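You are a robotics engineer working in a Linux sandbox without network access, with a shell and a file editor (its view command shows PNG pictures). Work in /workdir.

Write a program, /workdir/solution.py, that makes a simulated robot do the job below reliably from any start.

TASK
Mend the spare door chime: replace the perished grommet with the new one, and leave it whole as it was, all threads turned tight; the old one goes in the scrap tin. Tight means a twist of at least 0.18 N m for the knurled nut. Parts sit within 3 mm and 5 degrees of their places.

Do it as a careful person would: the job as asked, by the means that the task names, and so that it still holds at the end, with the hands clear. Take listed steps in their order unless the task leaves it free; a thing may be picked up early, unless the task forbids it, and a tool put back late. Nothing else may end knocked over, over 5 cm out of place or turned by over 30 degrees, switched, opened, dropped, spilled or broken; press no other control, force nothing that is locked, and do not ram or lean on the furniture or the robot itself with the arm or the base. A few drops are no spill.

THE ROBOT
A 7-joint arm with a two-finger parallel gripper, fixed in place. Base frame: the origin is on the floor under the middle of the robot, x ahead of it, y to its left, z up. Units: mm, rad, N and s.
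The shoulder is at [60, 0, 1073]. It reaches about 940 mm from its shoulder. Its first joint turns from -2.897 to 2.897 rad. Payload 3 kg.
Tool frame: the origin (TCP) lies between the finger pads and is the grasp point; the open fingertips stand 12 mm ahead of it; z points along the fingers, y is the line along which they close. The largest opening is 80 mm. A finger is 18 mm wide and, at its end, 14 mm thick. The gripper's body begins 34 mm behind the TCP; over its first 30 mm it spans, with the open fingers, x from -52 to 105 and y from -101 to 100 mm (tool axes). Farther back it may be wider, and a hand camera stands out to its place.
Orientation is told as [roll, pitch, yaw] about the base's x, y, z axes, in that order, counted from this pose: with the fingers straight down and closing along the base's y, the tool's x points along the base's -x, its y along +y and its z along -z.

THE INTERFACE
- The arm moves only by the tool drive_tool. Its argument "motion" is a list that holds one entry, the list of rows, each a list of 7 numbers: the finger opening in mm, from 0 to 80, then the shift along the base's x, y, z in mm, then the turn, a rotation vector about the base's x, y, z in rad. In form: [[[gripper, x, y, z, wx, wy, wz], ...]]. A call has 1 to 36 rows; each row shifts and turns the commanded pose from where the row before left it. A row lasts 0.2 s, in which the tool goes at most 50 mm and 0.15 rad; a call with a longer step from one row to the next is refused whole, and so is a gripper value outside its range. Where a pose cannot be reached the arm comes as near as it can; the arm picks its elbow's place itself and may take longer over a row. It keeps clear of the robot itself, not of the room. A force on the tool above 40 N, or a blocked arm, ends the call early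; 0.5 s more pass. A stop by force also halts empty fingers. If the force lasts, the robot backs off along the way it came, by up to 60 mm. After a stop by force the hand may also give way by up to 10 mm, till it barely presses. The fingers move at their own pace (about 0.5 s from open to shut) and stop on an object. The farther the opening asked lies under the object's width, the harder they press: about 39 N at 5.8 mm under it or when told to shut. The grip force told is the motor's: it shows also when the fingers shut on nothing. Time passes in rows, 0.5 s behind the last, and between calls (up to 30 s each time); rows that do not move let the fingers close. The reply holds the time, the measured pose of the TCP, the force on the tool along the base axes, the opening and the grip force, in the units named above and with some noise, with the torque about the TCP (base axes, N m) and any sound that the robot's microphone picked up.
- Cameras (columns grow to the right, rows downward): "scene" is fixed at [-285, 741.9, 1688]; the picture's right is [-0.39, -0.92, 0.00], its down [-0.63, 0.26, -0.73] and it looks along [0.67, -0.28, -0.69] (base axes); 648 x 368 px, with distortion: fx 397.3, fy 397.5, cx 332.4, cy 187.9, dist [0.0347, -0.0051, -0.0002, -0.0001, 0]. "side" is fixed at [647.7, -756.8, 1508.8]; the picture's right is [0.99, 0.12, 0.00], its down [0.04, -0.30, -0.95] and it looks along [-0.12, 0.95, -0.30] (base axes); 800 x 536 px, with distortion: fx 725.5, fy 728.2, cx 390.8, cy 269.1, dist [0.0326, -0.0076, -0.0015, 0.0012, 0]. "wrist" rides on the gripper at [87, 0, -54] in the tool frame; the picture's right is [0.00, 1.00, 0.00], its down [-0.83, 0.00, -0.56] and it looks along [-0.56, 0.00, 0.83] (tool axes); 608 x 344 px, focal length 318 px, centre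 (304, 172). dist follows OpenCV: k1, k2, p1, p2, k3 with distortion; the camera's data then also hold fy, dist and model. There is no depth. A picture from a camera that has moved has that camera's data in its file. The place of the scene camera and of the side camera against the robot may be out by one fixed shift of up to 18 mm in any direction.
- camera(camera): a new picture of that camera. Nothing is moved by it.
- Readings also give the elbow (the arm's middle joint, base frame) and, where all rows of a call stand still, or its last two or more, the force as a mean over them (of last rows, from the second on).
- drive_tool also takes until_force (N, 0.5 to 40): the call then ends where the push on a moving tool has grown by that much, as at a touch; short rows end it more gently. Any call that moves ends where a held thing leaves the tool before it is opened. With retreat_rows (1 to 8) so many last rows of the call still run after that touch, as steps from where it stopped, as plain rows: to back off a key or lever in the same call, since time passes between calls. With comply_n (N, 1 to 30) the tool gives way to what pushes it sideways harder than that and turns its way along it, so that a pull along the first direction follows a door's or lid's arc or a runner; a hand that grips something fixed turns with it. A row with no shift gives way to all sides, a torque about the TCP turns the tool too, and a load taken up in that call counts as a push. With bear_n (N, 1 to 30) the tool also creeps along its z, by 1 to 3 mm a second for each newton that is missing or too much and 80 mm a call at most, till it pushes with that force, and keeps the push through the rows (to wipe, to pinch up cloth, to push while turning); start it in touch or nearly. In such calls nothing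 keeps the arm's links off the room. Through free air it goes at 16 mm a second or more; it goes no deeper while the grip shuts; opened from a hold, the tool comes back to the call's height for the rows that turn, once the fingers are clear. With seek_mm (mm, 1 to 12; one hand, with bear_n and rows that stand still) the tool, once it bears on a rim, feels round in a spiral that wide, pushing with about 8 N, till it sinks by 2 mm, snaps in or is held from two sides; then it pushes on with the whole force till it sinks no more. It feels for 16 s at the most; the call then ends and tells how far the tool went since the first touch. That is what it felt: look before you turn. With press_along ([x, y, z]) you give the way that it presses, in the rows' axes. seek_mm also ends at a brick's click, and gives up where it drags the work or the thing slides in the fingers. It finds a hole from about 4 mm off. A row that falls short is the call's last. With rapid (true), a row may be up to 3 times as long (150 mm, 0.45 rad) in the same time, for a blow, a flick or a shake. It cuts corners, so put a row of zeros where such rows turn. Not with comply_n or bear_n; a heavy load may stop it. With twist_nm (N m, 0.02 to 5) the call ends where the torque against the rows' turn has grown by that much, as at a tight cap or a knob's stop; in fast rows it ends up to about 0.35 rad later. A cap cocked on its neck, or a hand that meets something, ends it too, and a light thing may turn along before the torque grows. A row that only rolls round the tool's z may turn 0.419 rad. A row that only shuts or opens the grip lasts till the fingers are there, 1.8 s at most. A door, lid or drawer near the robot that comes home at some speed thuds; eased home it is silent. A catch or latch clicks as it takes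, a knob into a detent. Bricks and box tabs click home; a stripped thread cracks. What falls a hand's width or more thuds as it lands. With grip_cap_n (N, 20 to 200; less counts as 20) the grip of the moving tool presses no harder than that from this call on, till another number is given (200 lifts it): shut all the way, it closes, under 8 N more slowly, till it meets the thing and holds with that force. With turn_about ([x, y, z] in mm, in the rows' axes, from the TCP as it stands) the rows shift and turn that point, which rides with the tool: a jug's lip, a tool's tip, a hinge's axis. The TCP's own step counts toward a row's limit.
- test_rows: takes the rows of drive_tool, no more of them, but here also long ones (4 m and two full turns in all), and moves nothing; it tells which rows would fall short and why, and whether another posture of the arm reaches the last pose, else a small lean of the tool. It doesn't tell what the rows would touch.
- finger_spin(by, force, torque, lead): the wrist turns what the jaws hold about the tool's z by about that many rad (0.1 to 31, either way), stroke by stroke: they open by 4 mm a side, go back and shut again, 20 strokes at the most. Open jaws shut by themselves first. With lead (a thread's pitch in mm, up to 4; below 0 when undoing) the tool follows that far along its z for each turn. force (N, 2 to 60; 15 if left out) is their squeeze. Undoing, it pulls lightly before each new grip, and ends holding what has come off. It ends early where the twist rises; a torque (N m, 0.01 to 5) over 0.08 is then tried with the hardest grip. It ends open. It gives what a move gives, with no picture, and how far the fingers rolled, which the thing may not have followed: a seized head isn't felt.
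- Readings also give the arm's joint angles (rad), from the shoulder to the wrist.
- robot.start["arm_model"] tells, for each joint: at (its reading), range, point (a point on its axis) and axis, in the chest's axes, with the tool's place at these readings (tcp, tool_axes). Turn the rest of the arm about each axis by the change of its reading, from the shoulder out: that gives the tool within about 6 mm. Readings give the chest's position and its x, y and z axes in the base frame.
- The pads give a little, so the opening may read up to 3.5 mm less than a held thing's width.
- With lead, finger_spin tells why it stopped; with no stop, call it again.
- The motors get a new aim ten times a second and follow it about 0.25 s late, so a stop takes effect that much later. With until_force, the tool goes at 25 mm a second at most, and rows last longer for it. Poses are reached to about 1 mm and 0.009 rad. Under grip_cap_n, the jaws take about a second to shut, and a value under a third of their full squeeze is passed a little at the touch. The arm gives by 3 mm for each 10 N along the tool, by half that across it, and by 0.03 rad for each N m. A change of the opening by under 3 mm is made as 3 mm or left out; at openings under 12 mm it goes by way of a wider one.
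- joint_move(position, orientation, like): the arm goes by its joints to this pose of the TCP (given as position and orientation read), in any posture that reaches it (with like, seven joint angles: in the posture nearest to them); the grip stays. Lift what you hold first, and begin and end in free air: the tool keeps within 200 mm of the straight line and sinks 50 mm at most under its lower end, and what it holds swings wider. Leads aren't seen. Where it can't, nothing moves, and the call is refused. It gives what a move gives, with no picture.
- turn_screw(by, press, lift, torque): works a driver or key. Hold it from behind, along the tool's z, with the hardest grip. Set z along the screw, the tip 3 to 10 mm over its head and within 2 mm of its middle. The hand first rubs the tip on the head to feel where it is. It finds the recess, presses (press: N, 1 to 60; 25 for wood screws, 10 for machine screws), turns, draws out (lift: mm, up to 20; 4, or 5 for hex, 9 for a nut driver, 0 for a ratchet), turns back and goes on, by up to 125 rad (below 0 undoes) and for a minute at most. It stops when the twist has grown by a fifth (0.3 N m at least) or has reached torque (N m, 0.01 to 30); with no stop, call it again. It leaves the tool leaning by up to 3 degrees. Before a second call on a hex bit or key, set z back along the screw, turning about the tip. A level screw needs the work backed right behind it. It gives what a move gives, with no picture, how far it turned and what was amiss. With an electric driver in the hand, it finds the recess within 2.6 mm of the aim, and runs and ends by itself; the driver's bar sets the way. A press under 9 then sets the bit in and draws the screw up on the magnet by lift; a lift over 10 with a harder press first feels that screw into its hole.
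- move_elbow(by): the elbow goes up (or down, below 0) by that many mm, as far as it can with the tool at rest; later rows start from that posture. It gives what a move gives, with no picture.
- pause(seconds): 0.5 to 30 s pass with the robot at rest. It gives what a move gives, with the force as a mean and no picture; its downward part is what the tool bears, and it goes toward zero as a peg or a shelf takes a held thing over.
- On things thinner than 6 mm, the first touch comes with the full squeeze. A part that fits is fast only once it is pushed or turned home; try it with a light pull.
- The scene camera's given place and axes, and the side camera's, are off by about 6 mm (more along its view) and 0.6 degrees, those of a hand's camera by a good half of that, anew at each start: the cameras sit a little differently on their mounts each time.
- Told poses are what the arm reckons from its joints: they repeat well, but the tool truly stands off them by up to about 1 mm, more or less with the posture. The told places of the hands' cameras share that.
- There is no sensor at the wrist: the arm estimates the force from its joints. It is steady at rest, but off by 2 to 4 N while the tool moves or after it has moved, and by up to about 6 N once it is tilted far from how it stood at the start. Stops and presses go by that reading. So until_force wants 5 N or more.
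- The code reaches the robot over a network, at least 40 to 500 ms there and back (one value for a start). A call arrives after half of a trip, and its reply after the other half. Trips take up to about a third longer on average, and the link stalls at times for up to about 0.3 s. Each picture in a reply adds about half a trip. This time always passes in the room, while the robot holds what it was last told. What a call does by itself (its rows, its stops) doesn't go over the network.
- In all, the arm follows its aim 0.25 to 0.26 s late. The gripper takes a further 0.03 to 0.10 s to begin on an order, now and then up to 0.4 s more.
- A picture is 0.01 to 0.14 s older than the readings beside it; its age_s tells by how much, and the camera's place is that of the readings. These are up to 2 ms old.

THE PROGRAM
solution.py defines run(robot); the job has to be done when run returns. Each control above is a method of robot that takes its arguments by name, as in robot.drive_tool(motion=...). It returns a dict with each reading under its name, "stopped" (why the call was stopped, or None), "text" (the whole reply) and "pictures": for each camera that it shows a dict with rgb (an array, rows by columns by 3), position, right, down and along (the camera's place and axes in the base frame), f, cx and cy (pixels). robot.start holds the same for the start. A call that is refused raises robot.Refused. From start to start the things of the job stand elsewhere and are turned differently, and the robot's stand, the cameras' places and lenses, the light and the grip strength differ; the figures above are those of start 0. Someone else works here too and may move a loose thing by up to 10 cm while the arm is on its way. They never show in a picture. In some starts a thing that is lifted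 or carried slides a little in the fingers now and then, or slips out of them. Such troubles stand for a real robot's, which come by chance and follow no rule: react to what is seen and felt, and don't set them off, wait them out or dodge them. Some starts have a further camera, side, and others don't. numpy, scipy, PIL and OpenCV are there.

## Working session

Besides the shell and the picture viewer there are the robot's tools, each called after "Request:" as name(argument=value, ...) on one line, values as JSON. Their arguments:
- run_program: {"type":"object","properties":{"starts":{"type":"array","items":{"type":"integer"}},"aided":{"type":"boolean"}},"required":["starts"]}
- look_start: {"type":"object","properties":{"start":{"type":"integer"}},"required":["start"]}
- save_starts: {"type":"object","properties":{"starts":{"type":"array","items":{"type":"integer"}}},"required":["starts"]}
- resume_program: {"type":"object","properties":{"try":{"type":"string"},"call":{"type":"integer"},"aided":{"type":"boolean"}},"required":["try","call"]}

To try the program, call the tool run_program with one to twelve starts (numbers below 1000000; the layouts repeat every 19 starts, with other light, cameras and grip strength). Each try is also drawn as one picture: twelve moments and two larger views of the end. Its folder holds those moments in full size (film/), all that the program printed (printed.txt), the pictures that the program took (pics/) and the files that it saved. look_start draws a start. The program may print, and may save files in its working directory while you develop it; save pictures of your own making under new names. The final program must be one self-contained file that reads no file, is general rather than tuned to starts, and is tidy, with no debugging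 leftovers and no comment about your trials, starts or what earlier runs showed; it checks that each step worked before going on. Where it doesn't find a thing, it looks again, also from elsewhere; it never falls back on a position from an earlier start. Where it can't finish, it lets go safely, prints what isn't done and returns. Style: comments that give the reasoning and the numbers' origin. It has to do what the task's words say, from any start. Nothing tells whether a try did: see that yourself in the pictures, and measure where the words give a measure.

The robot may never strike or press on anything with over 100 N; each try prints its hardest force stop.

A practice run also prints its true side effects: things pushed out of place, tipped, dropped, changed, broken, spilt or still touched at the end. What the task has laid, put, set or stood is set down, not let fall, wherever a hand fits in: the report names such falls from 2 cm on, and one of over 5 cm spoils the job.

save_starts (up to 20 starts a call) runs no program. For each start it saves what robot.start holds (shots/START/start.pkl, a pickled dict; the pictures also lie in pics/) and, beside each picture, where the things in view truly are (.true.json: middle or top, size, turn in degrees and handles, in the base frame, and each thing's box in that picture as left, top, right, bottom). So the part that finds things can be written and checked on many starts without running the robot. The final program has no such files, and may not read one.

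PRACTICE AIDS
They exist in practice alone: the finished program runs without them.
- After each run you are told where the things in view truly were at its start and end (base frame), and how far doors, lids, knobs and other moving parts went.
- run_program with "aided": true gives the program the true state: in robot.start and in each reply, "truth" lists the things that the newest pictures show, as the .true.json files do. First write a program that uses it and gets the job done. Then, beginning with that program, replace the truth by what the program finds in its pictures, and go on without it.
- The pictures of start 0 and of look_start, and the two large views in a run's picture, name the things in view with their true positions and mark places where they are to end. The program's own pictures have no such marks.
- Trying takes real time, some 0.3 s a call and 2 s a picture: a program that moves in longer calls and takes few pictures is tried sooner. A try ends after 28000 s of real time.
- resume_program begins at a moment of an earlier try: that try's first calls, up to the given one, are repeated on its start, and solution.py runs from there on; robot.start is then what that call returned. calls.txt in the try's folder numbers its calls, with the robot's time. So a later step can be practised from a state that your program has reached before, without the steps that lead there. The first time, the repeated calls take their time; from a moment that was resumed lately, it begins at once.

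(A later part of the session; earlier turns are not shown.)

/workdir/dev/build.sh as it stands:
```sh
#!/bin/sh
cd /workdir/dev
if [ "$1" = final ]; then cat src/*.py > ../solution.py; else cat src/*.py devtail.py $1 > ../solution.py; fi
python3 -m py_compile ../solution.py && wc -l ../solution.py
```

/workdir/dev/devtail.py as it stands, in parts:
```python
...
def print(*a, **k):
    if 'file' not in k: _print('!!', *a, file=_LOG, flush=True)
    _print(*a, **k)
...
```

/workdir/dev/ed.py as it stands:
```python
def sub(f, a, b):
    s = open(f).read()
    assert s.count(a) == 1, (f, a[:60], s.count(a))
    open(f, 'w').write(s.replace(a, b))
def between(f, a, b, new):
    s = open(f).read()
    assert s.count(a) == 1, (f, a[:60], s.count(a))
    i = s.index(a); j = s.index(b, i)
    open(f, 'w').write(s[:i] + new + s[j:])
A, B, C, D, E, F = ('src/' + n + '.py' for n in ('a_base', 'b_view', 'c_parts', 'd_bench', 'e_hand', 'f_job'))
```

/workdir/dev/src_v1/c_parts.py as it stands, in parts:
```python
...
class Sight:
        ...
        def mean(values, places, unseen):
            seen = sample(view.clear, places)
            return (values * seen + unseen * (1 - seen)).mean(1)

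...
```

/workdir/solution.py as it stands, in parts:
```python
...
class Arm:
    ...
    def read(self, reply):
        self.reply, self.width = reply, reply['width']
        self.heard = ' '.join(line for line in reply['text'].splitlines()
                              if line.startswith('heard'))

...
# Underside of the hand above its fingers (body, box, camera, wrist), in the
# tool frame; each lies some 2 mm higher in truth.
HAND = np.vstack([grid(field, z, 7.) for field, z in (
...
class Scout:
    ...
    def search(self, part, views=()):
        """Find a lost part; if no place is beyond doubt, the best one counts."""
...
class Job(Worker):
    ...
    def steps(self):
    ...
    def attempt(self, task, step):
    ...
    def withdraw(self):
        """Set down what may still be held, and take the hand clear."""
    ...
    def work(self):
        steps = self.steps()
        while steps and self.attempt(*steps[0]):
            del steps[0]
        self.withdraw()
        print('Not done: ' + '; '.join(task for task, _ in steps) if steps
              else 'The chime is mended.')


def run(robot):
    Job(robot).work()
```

View /workdir/runs/031_start122/film.png

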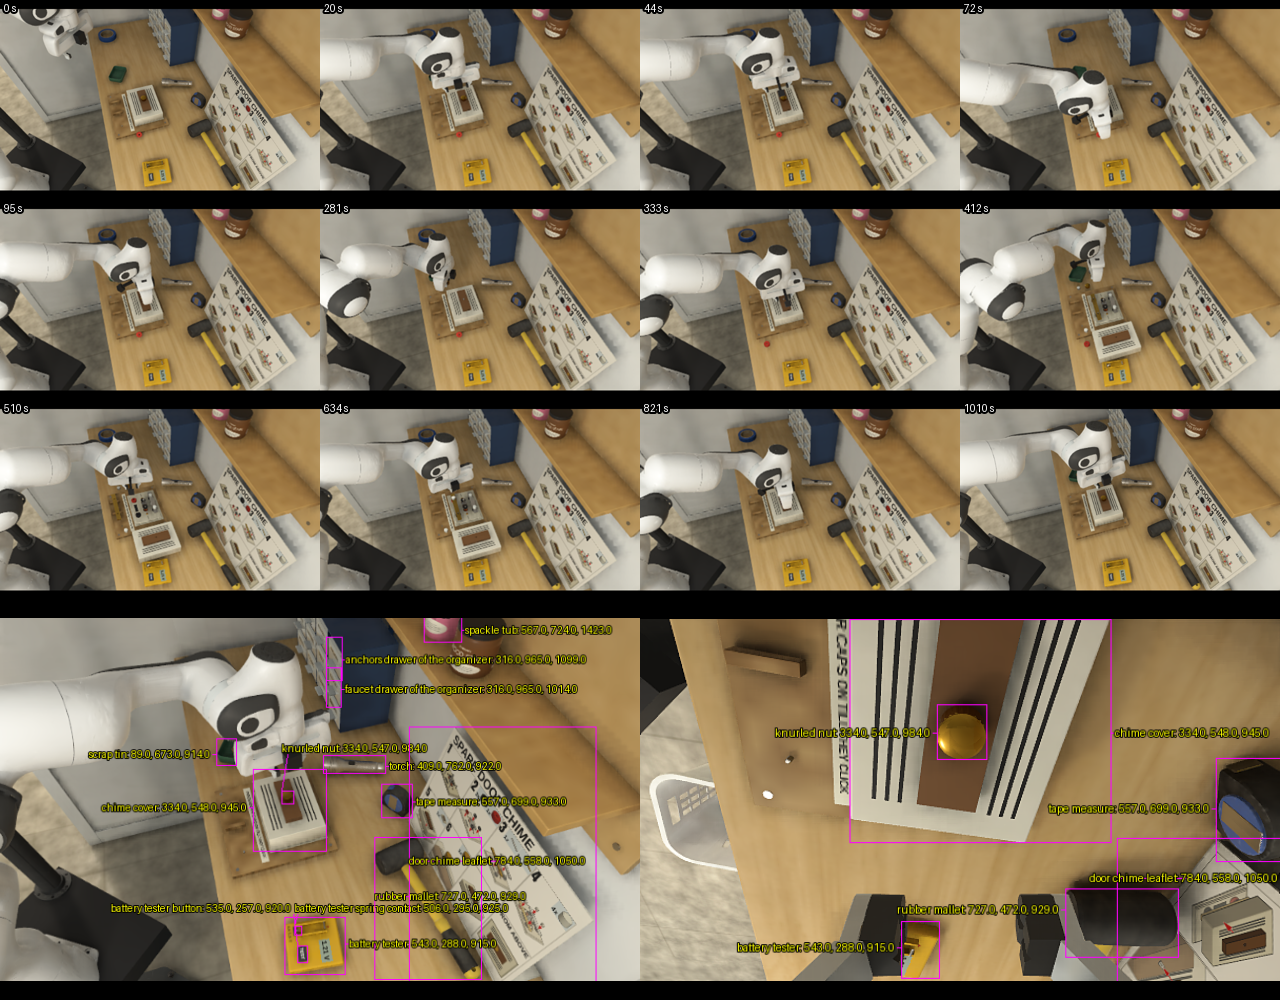

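```bash
cd /workdir/dev && cat > t_check.py <<'EOF'
import glob,sys,cv2,numpy as np,os,json
ims=[]
for d in sorted(sum((glob.glob(f'/workdir/runs/{r}_*') for r in sys.argv[1:]),[])):
    fs=sorted(glob.glob(d+'/pics/*wrist.png'),key=lambda f:int(os.path.basename(f).split('_')[0]))
    tin=opn=None
    for f in fs[14:]:
        im=cv2.imread(f); b,g,r=cv2.split(np.log(cv2.GaussianBlur(im,(0,0),1.5).astype('f4')+8))
        green=((r-g<-.25)&(b-g<-.03))
        if green[:,200:410].mean()>.12:
            ys,xs=np.nonzero(green); tin=(f,xs.mean(),ys.mean())
        coil=((r-g>.6)&(g-b>.3)&(r>4.4))
        brass=(g-b>.8)&(r-g<.45)
        if coil.sum()>120 and brass.sum()>5000: opn=f
    a=cv2.getRectSubPix(cv2.imread(tin[0]),(260,260),(float(tin[1]),float(tin[2])))
    row=np.hstack([cv2.resize(a,(150,150),interpolation=cv2.INTER_AREA),cv2.resize(cv2.imread(opn),(265,150),interpolation=cv2.INTER_AREA)])
    cv2.putText(row,d.split('start')[1],(4,16),0,.55,(0,255,255),2); ims.append(row)
while len(ims)%3: ims.append(ims[0]*0)
cv2.imwrite('/tmp/a.png',np.vstack([np.hstack(ims[i:i+3]) for i in range(0,len(ims),3)]))
EOF
python3 t_check.py 030 031
```

```text
(no output)
```

View /tmp/a.png

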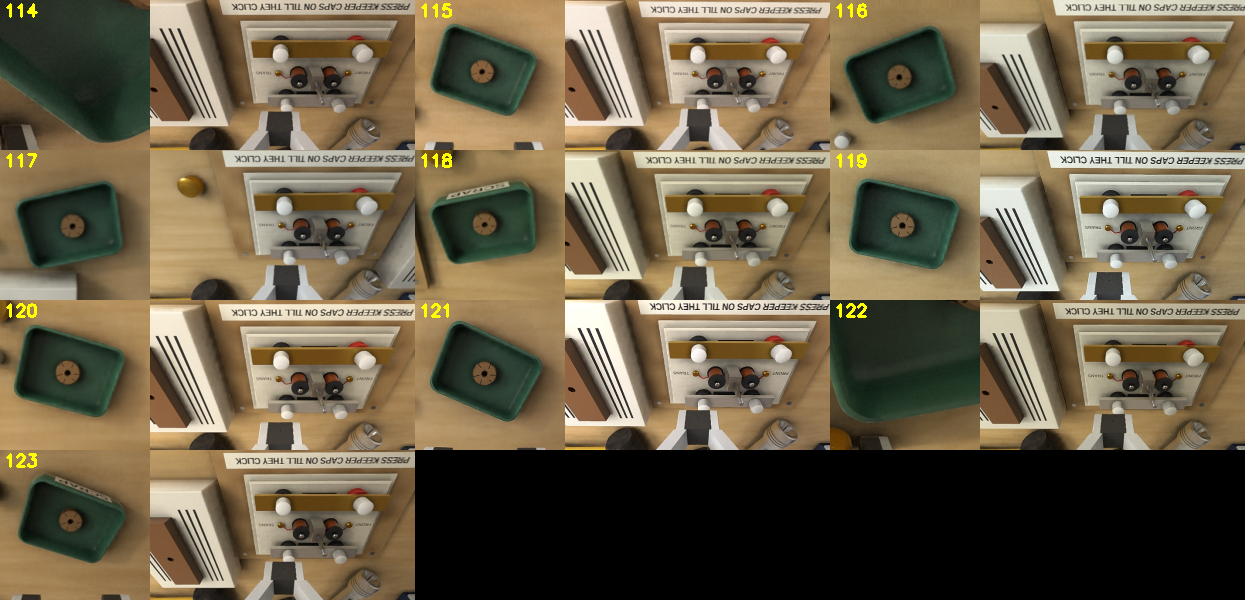

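```bash
cd /workdir/dev && sed -i 's/if green\[:,200:410\].mean()>.12:/if green[:,200:410].mean()>.12 and green.mean()<.11 and not green[:3].any():/' t_check.py && python3 t_check.py 030 031 && python3 - <<'EOF'
import cv2,glob,os,numpy as np
a=cv2.imread('/tmp/a.png')
t=[cv2.resize(a[0:150,0:150],(172,172)),cv2.resize(a[300:450,830:980],(172,172))]
fs=sorted(glob.glob('/workdir/runs/031_start118/pics/*wrist.png'),key=lambda f:int(os.path.basename(f).split('_')[0]))[-16:-2]
ims=[cv2.resize(cv2.imread(f),(304,172),interpolation=cv2.INTER_AREA) for f in fs]
for im,f in zip(ims,fs): cv2.putText(im,os.path.basename(f)[:3],(4,16),0,.5,(0,255,255),2)
ims=[np.hstack([x,np.zeros((172,132,3),'u1')]) for x in t]+ims
cv2.imwrite('/tmp/a.png',np.vstack([np.hstack(ims[i:i+4]) for i in range(0,16,4)]))
EOF
```

```text
(no output)
```

View /tmp/a.png

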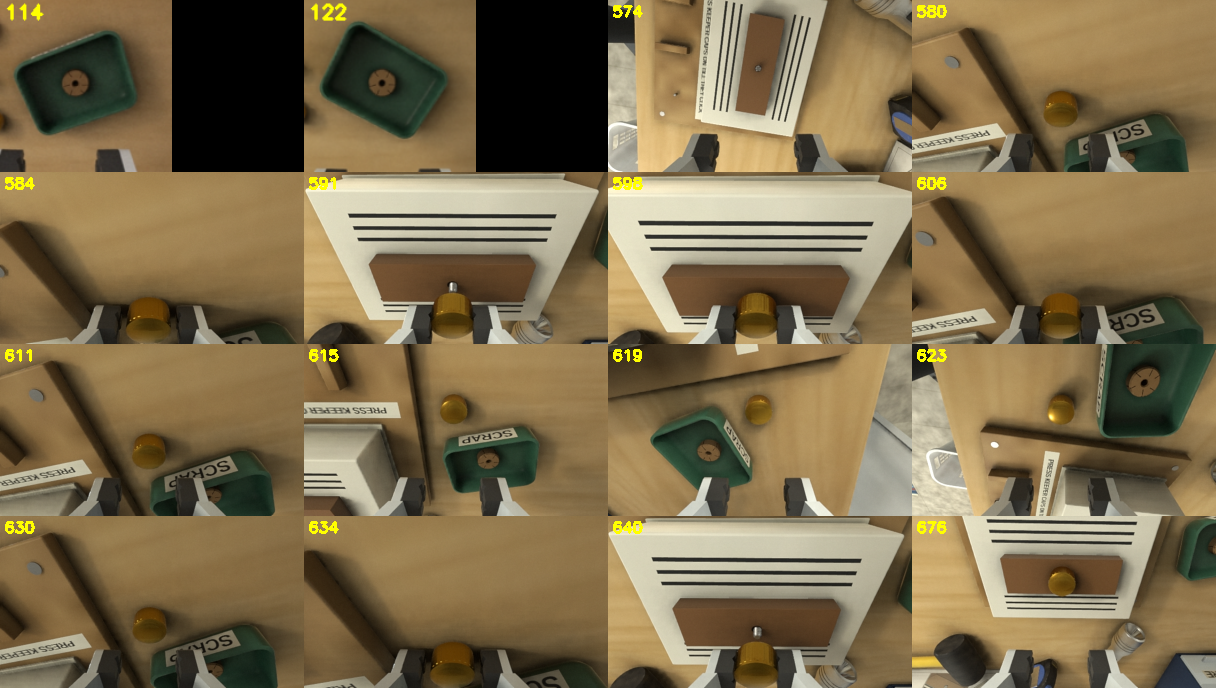

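```bash
cd /workdir/dev && python3 - <<'EOF'
import ast,re,collections
s=open('../solution.py').read(); t=ast.parse(s)
defs=set(); uses=collections.Counter()
for n in ast.walk(t):
    if isinstance(n,(ast.FunctionDef,ast.ClassDef)): defs.add(n.name)
    elif isinstance(n,ast.Name):
        if isinstance(n.ctx,ast.Store): defs.add(n.id)
        else: uses[n.id]+=1
    elif isinstance(n,ast.Attribute):
        if isinstance(n.ctx,ast.Store): defs.add(n.attr)
        else: uses[n.attr]+=1
    elif isinstance(n,ast.alias): defs.add(n.asname or n.name)
print('unused:',sorted(d for d in defs if not uses[d]))
for f in ast.walk(t):
    if isinstance(f,ast.FunctionDef):
        st={n.id for n in ast.walk(f) if isinstance(n,ast.Name) and isinstance(n.ctx,ast.Store)}|{a.arg for a in f.args.args}
        ld={n.id for n in ast.walk(f) if isinstance(n,ast.Name) and isinstance(n.ctx,ast.Load)}
        u=st-ld-{'_','self'}
        if u: print(f.name,u)
print([l.strip()[:90] for l in s.splitlines() if re.search(r'(#|""").*\b(trial|tries|try|run|runs|debug|TODO|layout)\b',l)])
print('file use:',re.findall(r'\bopen\(|pickle|truth|imwrite',s), 'max len',max(map(len,s.splitlines())))
EOF
```

```text
unused: ['_', 'run']
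['# Joint 7 reads about (bearing from the shoulder - yaw) and runs from']
file use: ['truth'] max len 92
```

```bash
cd /workdir/dev && cp ../solution.py solution_030.py && python3 - <<'EOF'
from ed import *
sub(D, "each lies some 2 mm higher in truth.", "each is set some 2 mm low, as a margin.")
sub(F, '''        while steps and self.attempt(*steps[0]):
            del steps[0]
        self.withdraw()
        print('Not done: ' + '; '.join(task for task, _ in steps) if steps
              else 'The chime is mended.')
''', '''        try:
            while steps and self.attempt(*steps[0]):
                del steps[0]
        finally:
            self.withdraw()
            print('Not done: ' + '; '.join(task for task, _ in steps) if steps
                  else 'The chime is mended.')
''')
EOF
./build.sh final; diff solution_030.py ../solution.py | grep -c '^[<>]'
```

```text
1915 ../solution.py
14
```

Request:
run_program(starts=[124,125,126,127,128])

```text
start 124: the program ran to its end; ended at 978 s after 564 calls; force stops 0; side effects: none; picture: runs/032_start124/film.png
truly, at the start (base frame, mm): new grommet middle [475.0, 337.0, 905.0], turned -7.0 degrees; chime cover middle [476.0, 547.0, 945.0], turned -45.0 degrees; knurled nut middle [476.0, 547.0, 984.0], turned -45.0 degrees; chime scrap top [293.0, 735.0, 904.0], turned -52.0 degrees; battery tester spring contact middle [647.0, 295.0, 925.0], slid to -0.0 (shut 0.0, open 6.0); battery tester button middle [677.0, 257.0, 920.0], slid to -0.0 (shut 0.0, open 2.0); battery tester middle [684.0, 288.0, 915.0], turned -53.0 degrees
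truly, at the end (base frame, mm): new grommet middle [413.0, 549.0, 928.0], turned 79.0 degrees; chime cover middle [476.0, 547.0, 945.0], turned -45.0 degrees; knurled nut middle [476.0, 547.0, 984.0], turned 147.0 degrees; perished grommet middle [293.0, 736.0, 909.0], turned -55.0 degrees; chime scrap top [293.0, 735.0, 904.0], turned -52.0 degrees; torch middle [550.0, 762.0, 922.0], turned -155.0 degrees; tape measure middle [699.0, 699.0, 933.0], turned 165.0 degrees; scrap tin middle [293.0, 735.0, 914.0], turned -52.0 degrees; battery tester spring contact middle [647.0, 295.0, 925.0], slid to -0.0 (shut 0.0, open 6.0); rubber mallet middle [868.0, 472.0, 929.0], turned 143.0 degrees; battery tester middle [684.0, 288.0, 915.0], turned -53.0 degrees; battery tester button middle [677.0, 257.0, 920.0], slid to -0.0 (shut 0.0, open 2.0); workbench right drawer middle [621.0, 419.0, 731.0], slid to 0.0 (shut 0.0, open 370.0); anchors drawer of the organizer middle [457.0, 965.0, 1099.0], slid to 0.0 (shut 0.0, open 110.0); spackle tub middle [709.0, 724.0, 1423.0], turned -23.0 degrees; door chime leaflet middle [925.0, 558.0, 1050.0], turned -45.0 degrees
truly, parts that move: battery tester spring contact slides from 0 (shut) to 6 (open) mm: -0 at the start, -0 to -0 on the way, -0 at the end; battery tester button slides from 0 (shut) to 2 (open) mm: -0 at the start, -0 to -0 on the way, -0 at the end; anchors drawer of the organizer slides from 0 (shut) to 110 (open) mm: 0 at the start, 0 to 0 on the way, 0 at the end; faucet drawer of the organizer slides from 0 (shut) to 110 (open) mm: 0 at the start, 0 to 0 on the way, 0 at the end; washers drawer of the organizer slides from 0 (shut) to 110 (open) mm: -0 at the start, -0 to -0 on the way, -0 at the end;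 spare drawer of the organizer slides from 0 (shut) to 110 (open) mm: 0 at the start, 0 to 0 on the way, 0 at the end; felt drawer of the organizer slides from 0 (shut) to 110 (open) mm: 0 at the start, 0 to 0 on the way, 0 at the end; workbench right drawer slides from 0 (shut) to 370 (open) mm: 0 at the start, 0 to 0 on the way, 0 at the end
put the tone bar back: the long bar slipped out of the fingers
The chime is mended.

start 125: the program ran to its end; ended at 1214 s after 648 calls; force stops 0; side effects: none; picture: runs/032_start125/film.png
truly, at the start (base frame, mm): new grommet middle [390.0, 522.0, 912.0], turned 37.0 degrees; chime cover middle [476.0, 405.0, 945.0], turned -45.0 degrees; knurled nut middle [476.0, 405.0, 984.0], turned -45.0 degrees; chime scrap top [263.0, 507.0, 904.0], turned -60.0 degrees; scrap tin middle [263.0, 507.0, 914.0], turned -60.0 degrees; anchors drawer of the organizer middle [457.0, 824.0, 1099.0], slid to 0.0 (shut 0.0, open 110.0); washers drawer of the organizer middle [377.0, 904.0, 1099.0], slid to -0.0 (shut 0.0, open 110.0)
truly, at the end (base frame, mm): new grommet middle [414.0, 408.0, 928.0], turned 37.0 degrees; chime cover middle [477.0, 405.0, 945.0], turned -45.0 degrees; knurled nut middle [476.0, 405.0, 984.0], turned -27.0 degrees; perished grommet middle [264.0, 507.0, 909.0], turned -45.0 degrees; chime scrap top [264.0, 507.0, 904.0], turned -60.0 degrees; torch middle [550.0, 621.0, 922.0], turned -155.0 degrees; tape measure middle [699.0, 557.0, 933.0], turned 165.0 degrees; scrap tin middle [264.0, 507.0, 914.0], turned -60.0 degrees; battery tester spring contact middle [647.0, 154.0, 925.0], slid to -0.0 (shut 0.0, open 6.0); rubber mallet middle [868.0, 331.0, 929.0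], turned 143.0 degrees; battery tester middle [684.0, 147.0, 915.0], turned -53.0 degrees; battery tester button middle [677.0, 116.0, 920.0], slid to -0.0 (shut 0.0, open 2.0); workbench right drawer middle [621.0, 278.0, 731.0], slid to 0.0 (shut 0.0, open 370.0); anchors drawer of the organizer middle [457.0, 824.0, 1099.0], slid to 0.0 (shut 0.0, open 110.0); spackle tub middle [709.0, 583.0, 1423.0], turned -23.0 degrees; door chime leaflet middle [925.0, 416.0, 1050.0], turned -45.0 degrees
truly, parts that move: anchors drawer of the organizer slides from 0 (shut) to 110 (open) mm: 0 at the start, 0 to 0 on the way, 0 at the end; washers drawer of the organizer slides from 0 (shut) to 110 (open) mm: -0 at the start, -0 to -0 on the way, -0 at the end; battery tester spring contact slides from 0 (shut) to 6 (open) mm: -0 at the start, -0 to -0 on the way, -0 at the end; battery tester button slides from 0 (shut) to 2 (open) mm: -0 at the start, -0 to -0 on the way, -0 at the end; faucet drawer of the organizer slides from 0 (shut) to 110 (open) mm: 0 at the start, 0 to 0 on the way, 0 at the end; spare drawer of the organizer slides from 0 (shut) to 110 (open) mm: 0 at the start, 0 to 0 on the way, 0 at the end; felt drawer of the organizer slides from 0 (shut) to 110 (open) mm: 0 at the start, 0 to 0 on the way, 0 at the end; workbench right drawer slides from 0 (shut) to 370 (open) mm: 0 at the start, 0 to 0 on the way, 0 at the end
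put the tone bar back: the long bar slipped out of the fingers
put the tone bar back: the long bar is not where it should be
put the tone bar back: the long bar lay where it is hard to take
press the second keeper cap on: the keeper cap is not where it should be
The chime is mended.

start 126: the program ran to its end; ended at 1057 s after 546 calls; force stops 0; side effects: none; picture: runs/032_start126/film.png
truly, at the start (base frame, mm): new grommet middle [538.0, 387.0, 905.0], turned -163.0 degrees; chime cover middle [441.0, 582.0, 945.0], turned -45.0 degrees; knurled nut middle [441.0, 582.0, 984.0], turned -45.0 degrees; chime scrap top [174.0, 708.0, 904.0], turned -18.0 degrees; battery tester spring contact middle [612.0, 331.0, 925.0], slid to -0.0 (shut 0.0, open 6.0); battery tester button middle [641.0, 293.0, 920.0], slid to -0.0 (shut 0.0, open 2.0); battery tester middle [649.0, 324.0, 915.0], turned -53.0 degrees
truly, at the end (base frame, mm): new grommet middle [378.0, 585.0, 928.0], turned -114.0 degrees; chime cover middle [441.0, 583.0, 945.0], turned -45.0 degrees; knurled nut middle [441.0, 582.0, 984.0], turned -38.0 degrees; perished grommet middle [175.0, 708.0, 909.0], turned -45.0 degrees; chime scrap top [174.0, 708.0, 904.0], turned -18.0 degrees; torch middle [515.0, 798.0, 922.0], turned -155.0 degrees; tape measure middle [663.0, 734.0, 933.0], turned 165.0 degrees; battery tester spring contact middle [612.0, 331.0, 925.0], slid to -0.0 (shut 0.0, open 6.0); rubber mallet middle [833.0, 508.0, 929.0], turned 143.0 degrees; scrap tin middle [174.0, 708.0, 914.0], turned -18.0 degrees; battery tester middle [649.0, 324.0, 915.0], turned -53.0 degrees; battery tester button middle [641.0, 293.0, 920.0], slid to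 -0.0 (shut 0.0, open 2.0); workbench right drawer middle [585.0, 455.0, 731.0], slid to 0.0 (shut 0.0, open 370.0); wall anchor middle [424.0, 999.0, 1089.0], turned 144.0 degrees; anchors drawer of the organizer middle [422.0, 1000.0, 1099.0], slid to 0.0 (shut 0.0, open 110.0); spackle tub middle [673.0, 759.0, 1423.0], turned -23.0 degrees
truly, parts that move: battery tester spring contact slides from 0 (shut) to 6 (open) mm: -0 at the start, -0 to -0 on the way, -0 at the end; battery tester button slides from 0 (shut) to 2 (open) mm: -0 at the start, -0 to -0 on the way, -0 at the end; anchors drawer of the organizer slides from 0 (shut) to 110 (open) mm: 0 at the start, 0 to 0 on the way, 0 at the end; faucet drawer of the organizer slides from 0 (shut) to 110 (open) mm: 0 at the start, 0 to 0 on the way, 0 at the end; washers drawer of the organizer slides from 0 (shut) to 110 (open) mm: -0 at the start, -0 to -0 on the way, -0 at the end; spare drawer of the organizer slides from 0 (shut) to 110 (open) mm: 0 at the start, 0 to 0 on the way, 0 at the end; felt drawer of the organizer slides from 0 (shut) to 110 (open) mm: 0 at the start, 0 to 0 on the way, 0 at the end; workbench right drawer slides from 0 (shut) to 370 (open) mm: 0 at the start, 0 to 0 on the way, 0 at the end
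The chime is mended.

start 127: the program ran to its end; ended at 1144 s after 542 calls; force stops 0; side effects: none; picture: runs/032_start127/film.png
truly, at the start (base frame, mm): new grommet middle [519.0, 423.0, 917.0], turned 2.0 degrees; chime cover middle [511.0, 582.0, 945.0], turned -45.0 degrees; knurled nut middle [511.0, 582.0, 984.0], turned -45.0 degrees; chime scrap top [349.0, 729.0, 904.0], turned -35.0 degrees; battery tester spring contact middle [682.0, 331.0, 925.0], slid to -0.0 (shut 0.0, open 6.0)
truly, at the end (base frame, mm): new grommet middle [449.0, 585.0, 928.0], turned 3.0 degrees; chime cover middle [512.0, 583.0, 945.0], turned -45.0 degrees; knurled nut middle [511.0, 582.0, 984.0], turned 139.0 degrees; torch middle [585.0, 798.0, 922.0], turned -155.0 degrees; scrap tin middle [349.0, 729.0, 914.0], turned -35.0 degrees; tape measure middle [734.0, 734.0, 933.0], turned 165.0 degrees; battery tester spring contact middle [682.0, 331.0, 925.0], slid to -0.0 (shut 0.0, open 6.0); rubber mallet middle [904.0, 508.0, 929.0], turned 143.0 degrees; battery tester middle [720.0, 324.0, 915.0], turned -53.0 degrees; battery tester button middle [712.0, 293.0, 920.0], slid to -0.0 (shut 0.0, open 2.0); workbench right drawer middle [656.0, 455.0, 731.0], slid to 0.0 (shut 0.0, open 370.0); anchors drawer of the organizer middle [493.0, 1000.0, 1099.0], slid to 0.0 (shut 0.0, open 110.0); spackle tub middle [744.0, 759.0, 1423.0], turned -23.0 degrees; faucet drawer of the organizer middle [493.0, 1000.0, 1014.0], slid to 0.0 (shut 0.0, open 110.0); door chime leaflet middle [961.0, 593.0, 1050.0], turned -45.0 degrees; wood glue tub middle [675.0, 828.0, 1432.0], turned -30.0 degrees
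truly, parts that move: battery tester spring contact slides from 0 (shut) to 6 (open) mm: -0 at the start, -0 to -0 on the way, -0 at the end; battery tester button slides from 0 (shut) to 2 (open) mm: -0 at the start, -0 to -0 on the way, -0 at the end; anchors drawer of the organizer slides from 0 (shut) to 110 (open) mm: 0 at the start, 0 to 0 on the way, 0 at the end; faucet drawer of the organizer slides from 0 (shut) to 110 (open) mm: 0 at the start, 0 to 0 on the way, 0 at the end; washers drawer of the organizer slides from 0 (shut) to 110 (open) mm: -0 at the start, -0 to -0 on the way, -0 at the end; spare drawer of the organizer slides from 0 (shut) to 110 (open) mm: 0 at the start, 0 to 0 on the way, 0 at the end; felt drawer of the organizer slides from 0 (shut) to 110 (open) mm: 0 at the start, 0 to 0 on the way, 0 at the end; workbench right drawer slides from 0 (shut) to 370 (open) mm: 0 at the start, 0 to 0 on the way, 0 at the end
The chime is mended.

start 128: the program ran to its end; ended at 1125 s after 627 calls; force stops 0; side effects: none; picture: runs/032_start128/film.png
truly, at the start (base frame, mm): new grommet middle [363.0, 552.0, 917.0], turned 112.0 degrees; chime cover middle [476.0, 617.0, 945.0], turned -45.0 degrees; knurled nut middle [476.0, 617.0, 984.0], turned -45.0 degrees; chime scrap top [298.0, 773.0, 904.0], turned -13.0 degrees
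truly, at the end (base frame, mm): new grommet middle [413.0, 620.0, 928.0], turned 53.0 degrees; chime cover middle [476.0, 617.0, 945.0], turned -45.0 degrees; knurled nut middle [476.0, 617.0, 984.0], turned -19.0 degrees; perished grommet middle [298.0, 773.0, 909.0], turned -46.0 degrees; chime scrap top [297.0, 774.0, 904.0], turned -13.0 degrees; torch middle [550.0, 833.0, 922.0], turned -155.0 degrees; tape measure middle [699.0, 770.0, 933.0], turned 165.0 degrees; scrap tin middle [297.0, 774.0, 914.0], turned -13.0 degrees; battery tester spring contact middle [647.0, 366.0, 925.0], slid to -0.0 (shut 0.0, open 6.0); rubber mallet middle [868.0, 543.0, 929.0], turned 143.0 degrees; battery tester middle [684.0, 359.0, 915.0], turned -53.0 degrees; battery tester button middle [677.0, 328.0, 920.0], slid to -0.0 (shut 0.0, open 2.0); workbench right drawer middle [621.0, 490.0, 731.0], slid to 0.0 (shut 0.0, open 370.0); anchors drawer of the organizer middle [457.0, 1036.0, 1099.0], slid to 0.0 (shut 0.0, open 110.0); spackle tub middle [709.0, 795.0, 1423.0], turned -23.0 degrees; faucet drawer of the organizer middle [457.0, 1036.0, 1014.0], slid to 0.0 (shut 0.0, open 110.0)
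truly, parts that move: battery tester spring contact slides from 0 (shut) to 6 (open) mm: -0 at the start, -0 to -0 on the way, -0 at the end; battery tester button slides from 0 (shut) to 2 (open) mm: -0 at the start, -0 to -0 on the way, -0 at the end; anchors drawer of the organizer slides from 0 (shut) to 110 (open) mm: 0 at the start, 0 to 0 on the way, 0 at the end; faucet drawer of the organizer slides from 0 (shut) to 110 (open) mm: 0 at the start, 0 to 0 on the way, 0 at the end; washers drawer of the organizer slides from 0 (shut) to 110 (open) mm: -0 at the start, -0 to -0 on the way, -0 at the end; spare drawer of the organizer slides from 0 (shut) to 110 (open) mm: 0 at the start, 0 to 0 on the way, 0 at the end; felt drawer of the organizer slides from 0 (shut) to 110 (open) mm: 0 at the start, 0 to 0 on the way, 0 at the end; workbench right drawer slides from 0 (shut) to 370 (open) mm: 0 at the start, 0 to 0 on the way, 0 at the end
undo the nut: the knurled nut slipped out of the fingers
put the tone bar back: the long bar slipped out of the fingers
put the tone bar back: the long bar slipped out of the fingers
The chime is mended.
```

```bash
cd /workdir; cmp solution.py runs/032_start128/solution.py && echo "same file"; ls runs | tail -6
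```

```text
same file
031_start123
032_start124
032_start125
032_start126
032_start127
032_start128
```

Request:
run_program(starts=[129,130,131,132,133])

```text
start 129: the program ran to its end; ended at 1131 s after 547 calls; force stops 0; side effects: none; picture: runs/033_start129/film.png
truly, at the start (base frame, mm): new grommet middle [477.0, 323.0, 905.0], turned 119.0 degrees; chime cover middle [441.0, 582.0, 945.0], turned -45.0 degrees; knurled nut middle [441.0, 582.0, 984.0], turned -45.0 degrees; chime scrap top [223.0, 766.0, 904.0], turned -26.0 degrees; battery tester spring contact middle [612.0, 331.0, 925.0], slid to -0.0 (shut 0.0, open 6.0); battery tester button middle [641.0, 293.0, 920.0], slid to -0.0 (shut 0.0, open 2.0); battery tester middle [649.0, 324.0, 915.0], turned -53.0 degrees
truly, at the end (base frame, mm): new grommet middle [378.0, 585.0, 928.0], turned 116.0 degrees; chime cover middle [441.0, 582.0, 945.0], turned -45.0 degrees; knurled nut middle [441.0, 582.0, 984.0], turned -41.0 degrees; perished grommet middle [224.0, 766.0, 909.0], turned -45.0 degrees; chime scrap top [223.0, 766.0, 904.0], turned -26.0 degrees; torch middle [515.0, 798.0, 922.0], turned -155.0 degrees; tape measure middle [663.0, 734.0, 933.0], turned 165.0 degrees; battery tester spring contact middle [612.0, 331.0, 925.0], slid to -0.0 (shut 0.0, open 6.0); rubber mallet middle [833.0, 508.0, 929.0], turned 143.0 degrees; scrap tin middle [223.0, 766.0, 914.0], turned -26.0 degrees; battery tester middle [649.0, 324.0, 915.0], turned -53.0 degrees; battery tester button middle [641.0, 293.0, 920.0], slid to -0.0 (shut 0.0, open 2.0); workbench right drawer middle [585.0, 455.0, 731.0], slid to 0.0 (shut 0.0, open 370.0); anchors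 drawer of the organizer middle [422.0, 1000.0, 1099.0], slid to 0.0 (shut 0.0, open 110.0); spackle tub middle [673.0, 759.0, 1423.0], turned -23.0 degrees; faucet drawer of the organizer middle [422.0, 1000.0, 1014.0], slid to 0.0 (shut 0.0, open 110.0)
truly, parts that move: battery tester spring contact slides from 0 (shut) to 6 (open) mm: -0 at the start, -0 to -0 on the way, -0 at the end; battery tester button slides from 0 (shut) to 2 (open) mm: -0 at the start, -0 to -0 on the way, -0 at the end; anchors drawer of the organizer slides from 0 (shut) to 110 (open) mm: 0 at the start, 0 to 0 on the way, 0 at the end; faucet drawer of the organizer slides from 0 (shut) to 110 (open) mm: 0 at the start, 0 to 0 on the way, 0 at the end; washers drawer of the organizer slides from 0 (shut) to 110 (open) mm: -0 at the start, -0 to -0 on the way, -0 at the end; spare drawer of the organizer slides from 0 (shut) to 110 (open) mm: 0 at the start, 0 to 0 on the way, 0 at the end; felt drawer of the organizer slides from 0 (shut) to 110 (open) mm: 0 at the start, 0 to 0 on the way, 0 at the end; workbench right drawer slides from 0 (shut) to 370 (open) mm: 0 at the start, 0 to 0 on the way, 0 at the end
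put the tone bar back: the long bar slipped out of the fingers
The chime is mended.

start 130: the program ran to its end; ended at 1071 s after 541 calls; force stops 0; side effects: none; picture: runs/033_start130/film.png
truly, at the start (base frame, mm): new grommet middle [343.0, 360.0, 912.0], turned -154.0 degrees; chime cover middle [299.0, 511.0, 945.0], turned -45.0 degrees; knurled nut middle [299.0, 511.0, 984.0], turned -45.0 degrees; chime scrap top [102.0, 687.0, 904.0], turned -24.0 degrees; battery tester spring contact middle [470.0, 260.0, 925.0], slid to -0.0 (shut 0.0, open 6.0); battery tester middle [508.0, 253.0, 915.0], turned -53.0 degrees; battery tester button middle [500.0, 222.0, 920.0], slid to -0.0 (shut 0.0, open 2.0); wood stain tub middle [604.0, 616.0, 1414.0], turned -16.0 degrees; spackle tub middle [532.0, 689.0, 1423.0], turned -23.0 degrees; rubber mallet middle [692.0, 437.0, 929.0], turned 143.0 degrees; tape measure middle [522.0, 663.0, 933.0], turned 165.0 degrees; wood glue tub middle [462.0, 757.0, 1432.0], turned -30.0 degrees; torch middle [373.0, 727.0, 922.0], turned -155.0 degrees; door chime leaflet middle [748.0, 522.0, 1050.0], turned -45.0 degrees
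truly, at the end (base frame, mm): new grommet middle [236.0, 514.0, 928.0], turned -67.0 degrees; chime cover middle [299.0, 512.0, 945.0], turned -45.0 degrees; knurled nut middle [299.0, 511.0, 984.0], turned -25.0 degrees; perished grommet middle [103.0, 688.0, 909.0], turned -45.0 degrees; chime scrap top [102.0, 688.0, 904.0], turned -24.0 degrees; torch middle [373.0, 727.0, 922.0], turned -155.0 degrees; tape measure middle [522.0, 663.0, 933.0], turned 165.0 degrees; scrap tin middle [102.0, 688.0, 914.0], turned -24.0 degrees; battery tester spring contact middle [470.0, 260.0, 925.0], slid to -0.0 (shut 0.0, open 6.0); rubber mallet middle [692.0, 437.0, 929.0], turned 143.0 degrees; battery tester middle [508.0, 253.0, 915.0], turned -53.0 degrees; battery tester button middle [500.0, 222.0, 920.0], slid to -0.0 (shut 0.0, open 2.0); wall anchor middle [291.0, 895.0, 1089.0], turned 153.0 degrees; workbench right drawer middle [444.0, 384.0, 731.0], slid to 0.0 (shut 0.0, open 370.0); anchors drawer of the organizer middle [280.0, 930.0, 1099.0], slid to 0.0 (shut 0.0, open 110.0); spackle tub middle [532.0, 689.0, 1423.0], turned -23.0 degrees
truly, parts that move: battery tester spring contact slides from 0 (shut) to 6 (open) mm: -0 at the start, -0 to -0 on the way, -0 at the end; battery tester button slides from 0 (shut) to 2 (open) mm: -0 at the start, -0 to -0 on the way, -0 at the end; anchors drawer of the organizer slides from 0 (shut) to 110 (open) mm: 0 at the start, 0 to 0 on the way, 0 at the end; faucet drawer of the organizer slides from 0 (shut) to 110 (open) mm: 0 at the start, 0 to 0 on the way, 0 at the end; washers drawer of the organizer slides from 0 (shut) to 110 (open) mm: -0 at the start, -0 to -0 on the way, -0 at the end; spare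 drawer of the organizer slides from 0 (shut) to 110 (open) mm: 0 at the start, 0 to 0 on the way, 0 at the end; workbench right drawer slides from 0 (shut) to 370 (open) mm: 0 at the start, 0 to 0 on the way, 0 at the end; workbench left top drawer slides from 0 (shut) to 370 (open) mm: 0 at the start, 0 to 0 on the way, 0 at the end
The chime is mended.

start 131: the program ran to its end; ended at 1157 s after 558 calls; force stops 0; side effects: none; picture: runs/033_start131/film.png
truly, at the start (base frame, mm): new grommet middle [342.0, 361.0, 911.0], turned -123.0 degrees; chime cover middle [405.0, 547.0, 945.0], turned -45.0 degrees; knurled nut middle [405.0, 547.0, 984.0], turned -45.0 degrees; chime scrap top [136.0, 631.0, 904.0], turned -65.0 degrees; scrap tin middle [136.0, 631.0, 914.0], turned -65.0 degrees
truly, at the end (base frame, mm): new grommet middle [343.0, 549.0, 928.0], turned 51.0 degrees; chime cover middle [405.0, 546.0, 945.0], turned -45.0 degrees; knurled nut middle [405.0, 547.0, 984.0], turned -22.0 degrees; torch middle [479.0, 762.0, 922.0], turned -155.0 degrees; tape measure middle [628.0, 699.0, 933.0], turned 165.0 degrees; battery tester spring contact middle [576.0, 295.0, 925.0], slid to -0.0 (shut 0.0, open 6.0); scrap tin middle [136.0, 631.0, 914.0], turned -65.0 degrees; rubber mallet middle [798.0, 472.0, 929.0], turned 143.0 degrees; battery tester middle [614.0, 288.0, 915.0], turned -53.0 degrees; battery tester button middle [606.0, 257.0, 920.0], slid to -0.0 (shut 0.0, open 2.0); workbench right drawer middle [550.0, 419.0, 731.0], slid to 0.0 (shut 0.0, open 370.0); anchors drawer of the organizer middle [387.0, 965.0, 1099.0], slid to 0.0 (shut 0.0, open 110.0); spackle tub middle [638.0, 724.0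, 1423.0], turned -23.0 degrees; faucet drawer of the organizer middle [387.0, 965.0, 1014.0], slid to 0.0 (shut 0.0, open 110.0); door chime leaflet middle [855.0, 558.0, 1050.0], turned -45.0 degrees; wood glue tub middle [569.0, 793.0, 1432.0], turned -30.0 degrees
truly, parts that move: battery tester spring contact slides from 0 (shut) to 6 (open) mm: -0 at the start, -0 to -0 on the way, -0 at the end; battery tester button slides from 0 (shut) to 2 (open) mm: -0 at the start, -0 to -0 on the way, -0 at the end; anchors drawer of the organizer slides from 0 (shut) to 110 (open) mm: 0 at the start, 0 to 0 on the way, 0 at the end; faucet drawer of the organizer slides from 0 (shut) to 110 (open) mm: 0 at the start, 0 to 0 on the way, 0 at the end; washers drawer of the organizer slides from 0 (shut) to 110 (open) mm: -0 at the start, -0 to -0 on the way, -0 at the end; spare drawer of the organizer slides from 0 (shut) to 110 (open) mm: 0 at the start, 0 to 0 on the way, 0 at the end; felt drawer of the organizer slides from 0 (shut) to 110 (open) mm: 0 at the start, 0 to 0 on the way, 0 at the end; workbench right drawer slides from 0 (shut) to 370 (open) mm: 0 at the start, 0 to 0 on the way, 0 at the end
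The chime is mended.

start 132: the program ran to its end; ended at 959 s after 519 calls; force stops 0; side effects: none; picture: runs/033_start132/film.png
truly, at the start (base frame, mm): new grommet middle [522.0, 229.0, 905.0], turned 162.0 degrees; chime cover middle [476.0, 405.0, 945.0], turned -45.0 degrees; knurled nut middle [476.0, 405.0, 984.0], turned -45.0 degrees; chime scrap top [227.0, 483.0, 904.0], turned -58.0 degrees; battery tester spring contact middle [647.0, 154.0, 925.0], slid to -0.0 (shut 0.0, open 6.0); battery tester button middle [677.0, 116.0, 920.0], slid to -0.0 (shut 0.0, open 2.0); battery tester middle [684.0, 147.0, 915.0], turned -53.0 degrees
truly, at the end (base frame, mm): new grommet middle [414.0, 408.0, 928.0], turned -123.0 degrees; chime cover middle [476.0, 405.0, 945.0], turned -45.0 degrees; knurled nut middle [476.0, 405.0, 984.0], turned -35.0 degrees; perished grommet middle [228.0, 483.0, 909.0], turned -45.0 degrees; chime scrap top [228.0, 483.0, 904.0], turned -58.0 degrees; torch middle [550.0, 621.0, 922.0], turned -155.0 degrees; tape measure middle [699.0, 557.0, 933.0], turned 165.0 degrees; scrap tin middle [228.0, 483.0, 914.0], turned -58.0 degrees; battery tester spring contact middle [647.0, 154.0, 925.0], slid to -0.0 (shut 0.0, open 6.0); rubber mallet middle [868.0, 331.0, 929.0], turned 143.0 degrees; battery tester middle [684.0, 147.0, 915.0], turned -53.0 degrees; battery tester button middle [677.0, 116.0, 920.0], slid to -0.0 (shut 0.0, open 2.0); wall anchor middle [468.0, 789.0, 1089.0], turned 153.0 degrees; faucet washer middle [466.0, 790.0, 1001.0], turned 153.0 degrees; workbench right drawer middle [621.0, 278.0, 731.0], slid to 0.0 (shut 0.0, open 370.0); wall anchor middle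 [459.0, 823.0, 1089.0], turned 144.0 degrees
truly, parts that move: battery tester spring contact slides from 0 (shut) to 6 (open) mm: -0 at the start, -0 to -0 on the way, -0 at the end; battery tester button slides from 0 (shut) to 2 (open) mm: -0 at the start, -0 to -0 on the way, -0 at the end; anchors drawer of the organizer slides from 0 (shut) to 110 (open) mm: 0 at the start, 0 to 0 on the way, 0 at the end; faucet drawer of the organizer slides from 0 (shut) to 110 (open) mm: 0 at the start, 0 to 0 on the way, 0 at the end; washers drawer of the organizer slides from 0 (shut) to 110 (open) mm: -0 at the start, -0 to -0 on the way, -0 at the end; workbench right drawer slides from 0 (shut) to 370 (open) mm: 0 at the start, 0 to 0 on the way, 0 at the end; spare drawer of the organizer slides from 0 (shut) to 110 (open) mm: 0 at the start, 0 to 0 on the way, 0 at the end; workbench left top drawer slides from 0 (shut) to 370 (open) mm: 0 at the start, 0 to 0 on the way, 0 at the end
The chime is mended.

start 133: the program ran to its end; ended at 989 s after 574 calls; force stops 0; side effects: none; picture: runs/033_start133/film.png
truly, at the start (base frame, mm): new grommet middle [338.0, 516.0, 917.0], turned 113.0 degrees; chime cover middle [441.0, 582.0, 945.0], turned -45.0 degrees; knurled nut middle [441.0, 582.0, 984.0], turned -45.0 degrees; chime scrap top [189.0, 696.0, 904.0], turned -24.0 degrees; battery tester spring contact middle [612.0, 331.0, 925.0], slid to -0.0 (shut 0.0, open 6.0)
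truly, at the end (base frame, mm): new grommet middle [378.0, 584.0, 928.0], turned 38.0 degrees; chime cover middle [441.0, 582.0, 945.0], turned -45.0 degrees; knurled nut middle [441.0, 582.0, 984.0], turned -3.0 degrees; perished grommet middle [191.0, 697.0, 909.0], turned -45.0 degrees; chime scrap top [189.0, 696.0, 904.0], turned -24.0 degrees; torch middle [515.0, 798.0, 922.0], turned -155.0 degrees; tape measure middle [663.0, 734.0, 933.0], turned 165.0 degrees; battery tester spring contact middle [612.0, 331.0, 925.0], slid to -0.0 (shut 0.0, open 6.0); scrap tin middle [189.0, 696.0, 914.0], turned -24.0 degrees; rubber mallet middle [833.0, 508.0, 929.0], turned 143.0 degrees; battery tester middle [649.0, 324.0, 915.0], turned -53.0 degrees; battery tester button middle [641.0, 293.0, 920.0], slid to -0.0 (shut 0.0, open 2.0); wall anchor middle [432.0, 966.0, 1089.0], turned 153.0 degrees; faucet washer middle [431.0, 967.0, 1001.0], turned 153.0 degrees; workbench right drawer middle [585.0, 455.0, 731.0], slid to 0.0 (shut 0.0, open 370.0); wall anchor middle [424.0, 999.0, 1089.0], turned 144.0 degrees
truly, parts that move: battery tester spring contact slides from 0 (shut) to 6 (open) mm: -0 at the start, -0 to -0 on the way, -0 at the end; battery tester button slides from 0 (shut) to 2 (open) mm: -0 at the start, -0 to -0 on the way, -0 at the end; anchors drawer of the organizer slides from 0 (shut) to 110 (open) mm: 0 at the start, 0 to 0 on the way, 0 at the end; faucet drawer of the organizer slides from 0 (shut) to 110 (open) mm: 0 at the start, 0 to 0 on the way, 0 at the end; washers drawer of the organizer slides from 0 (shut) to 110 (open) mm: -0 at the start, -0 to -0 on the way, -0 at the end; workbench right drawer slides from 0 (shut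) to 370 (open) mm: 0 at the start, 0 to 0 on the way, 0 at the end; spare drawer of the organizer slides from 0 (shut) to 110 (open) mm: 0 at the start, 0 to 0 on the way, 0 at the end; workbench left top drawer slides from 0 (shut) to 370 (open) mm: 0 at the start, 0 to 0 on the way, 0 at the end
lift the tone bar off: the knurled nut is not where it should be
The chime is mended.
```

```bash
cd /workdir/dev && python3 t_check.py 032 033; cd ..; cmp solution.py runs/033_start133/solution.py && echo "same file"; grep -c slipped runs/03[23]_*/printed.txt
```

```text
same file
runs/032_start124/printed.txt:1
runs/032_start125/printed.txt:1
runs/032_start126/printed.txt:0
runs/032_start127/printed.txt:0
runs/032_start128/printed.txt:3
runs/033_start129/printed.txt:1
runs/033_start130/printed.txt:0
runs/033_start131/printed.txt:0
runs/033_start132/printed.txt:0
runs/033_start133/printed.txt:0
```

View /tmp/a.png

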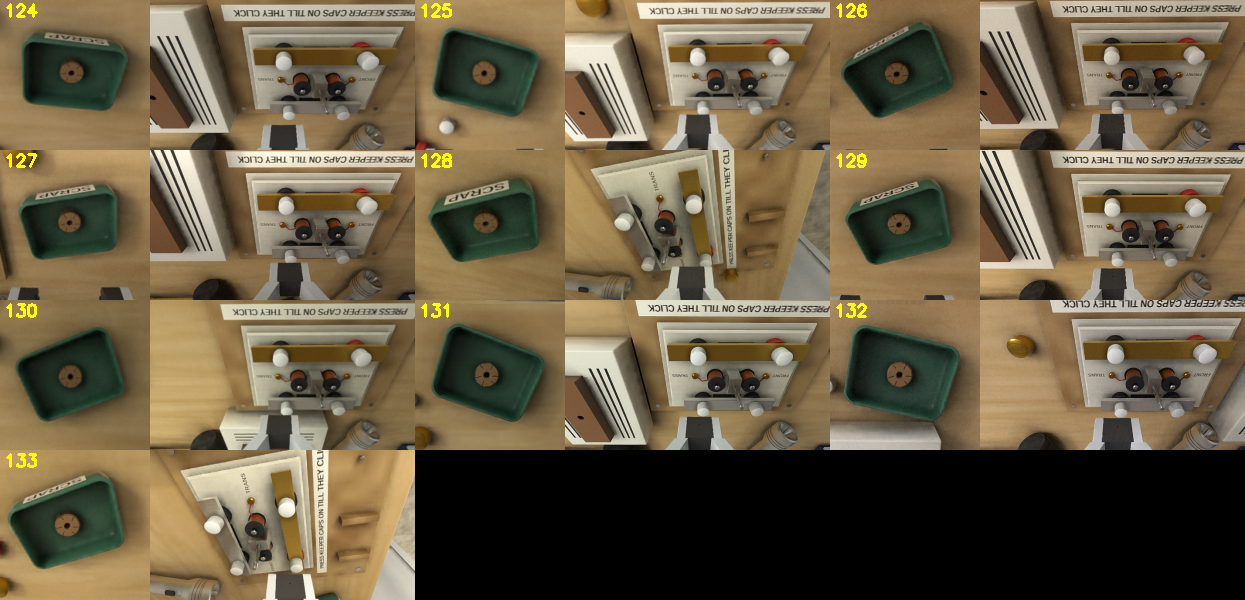

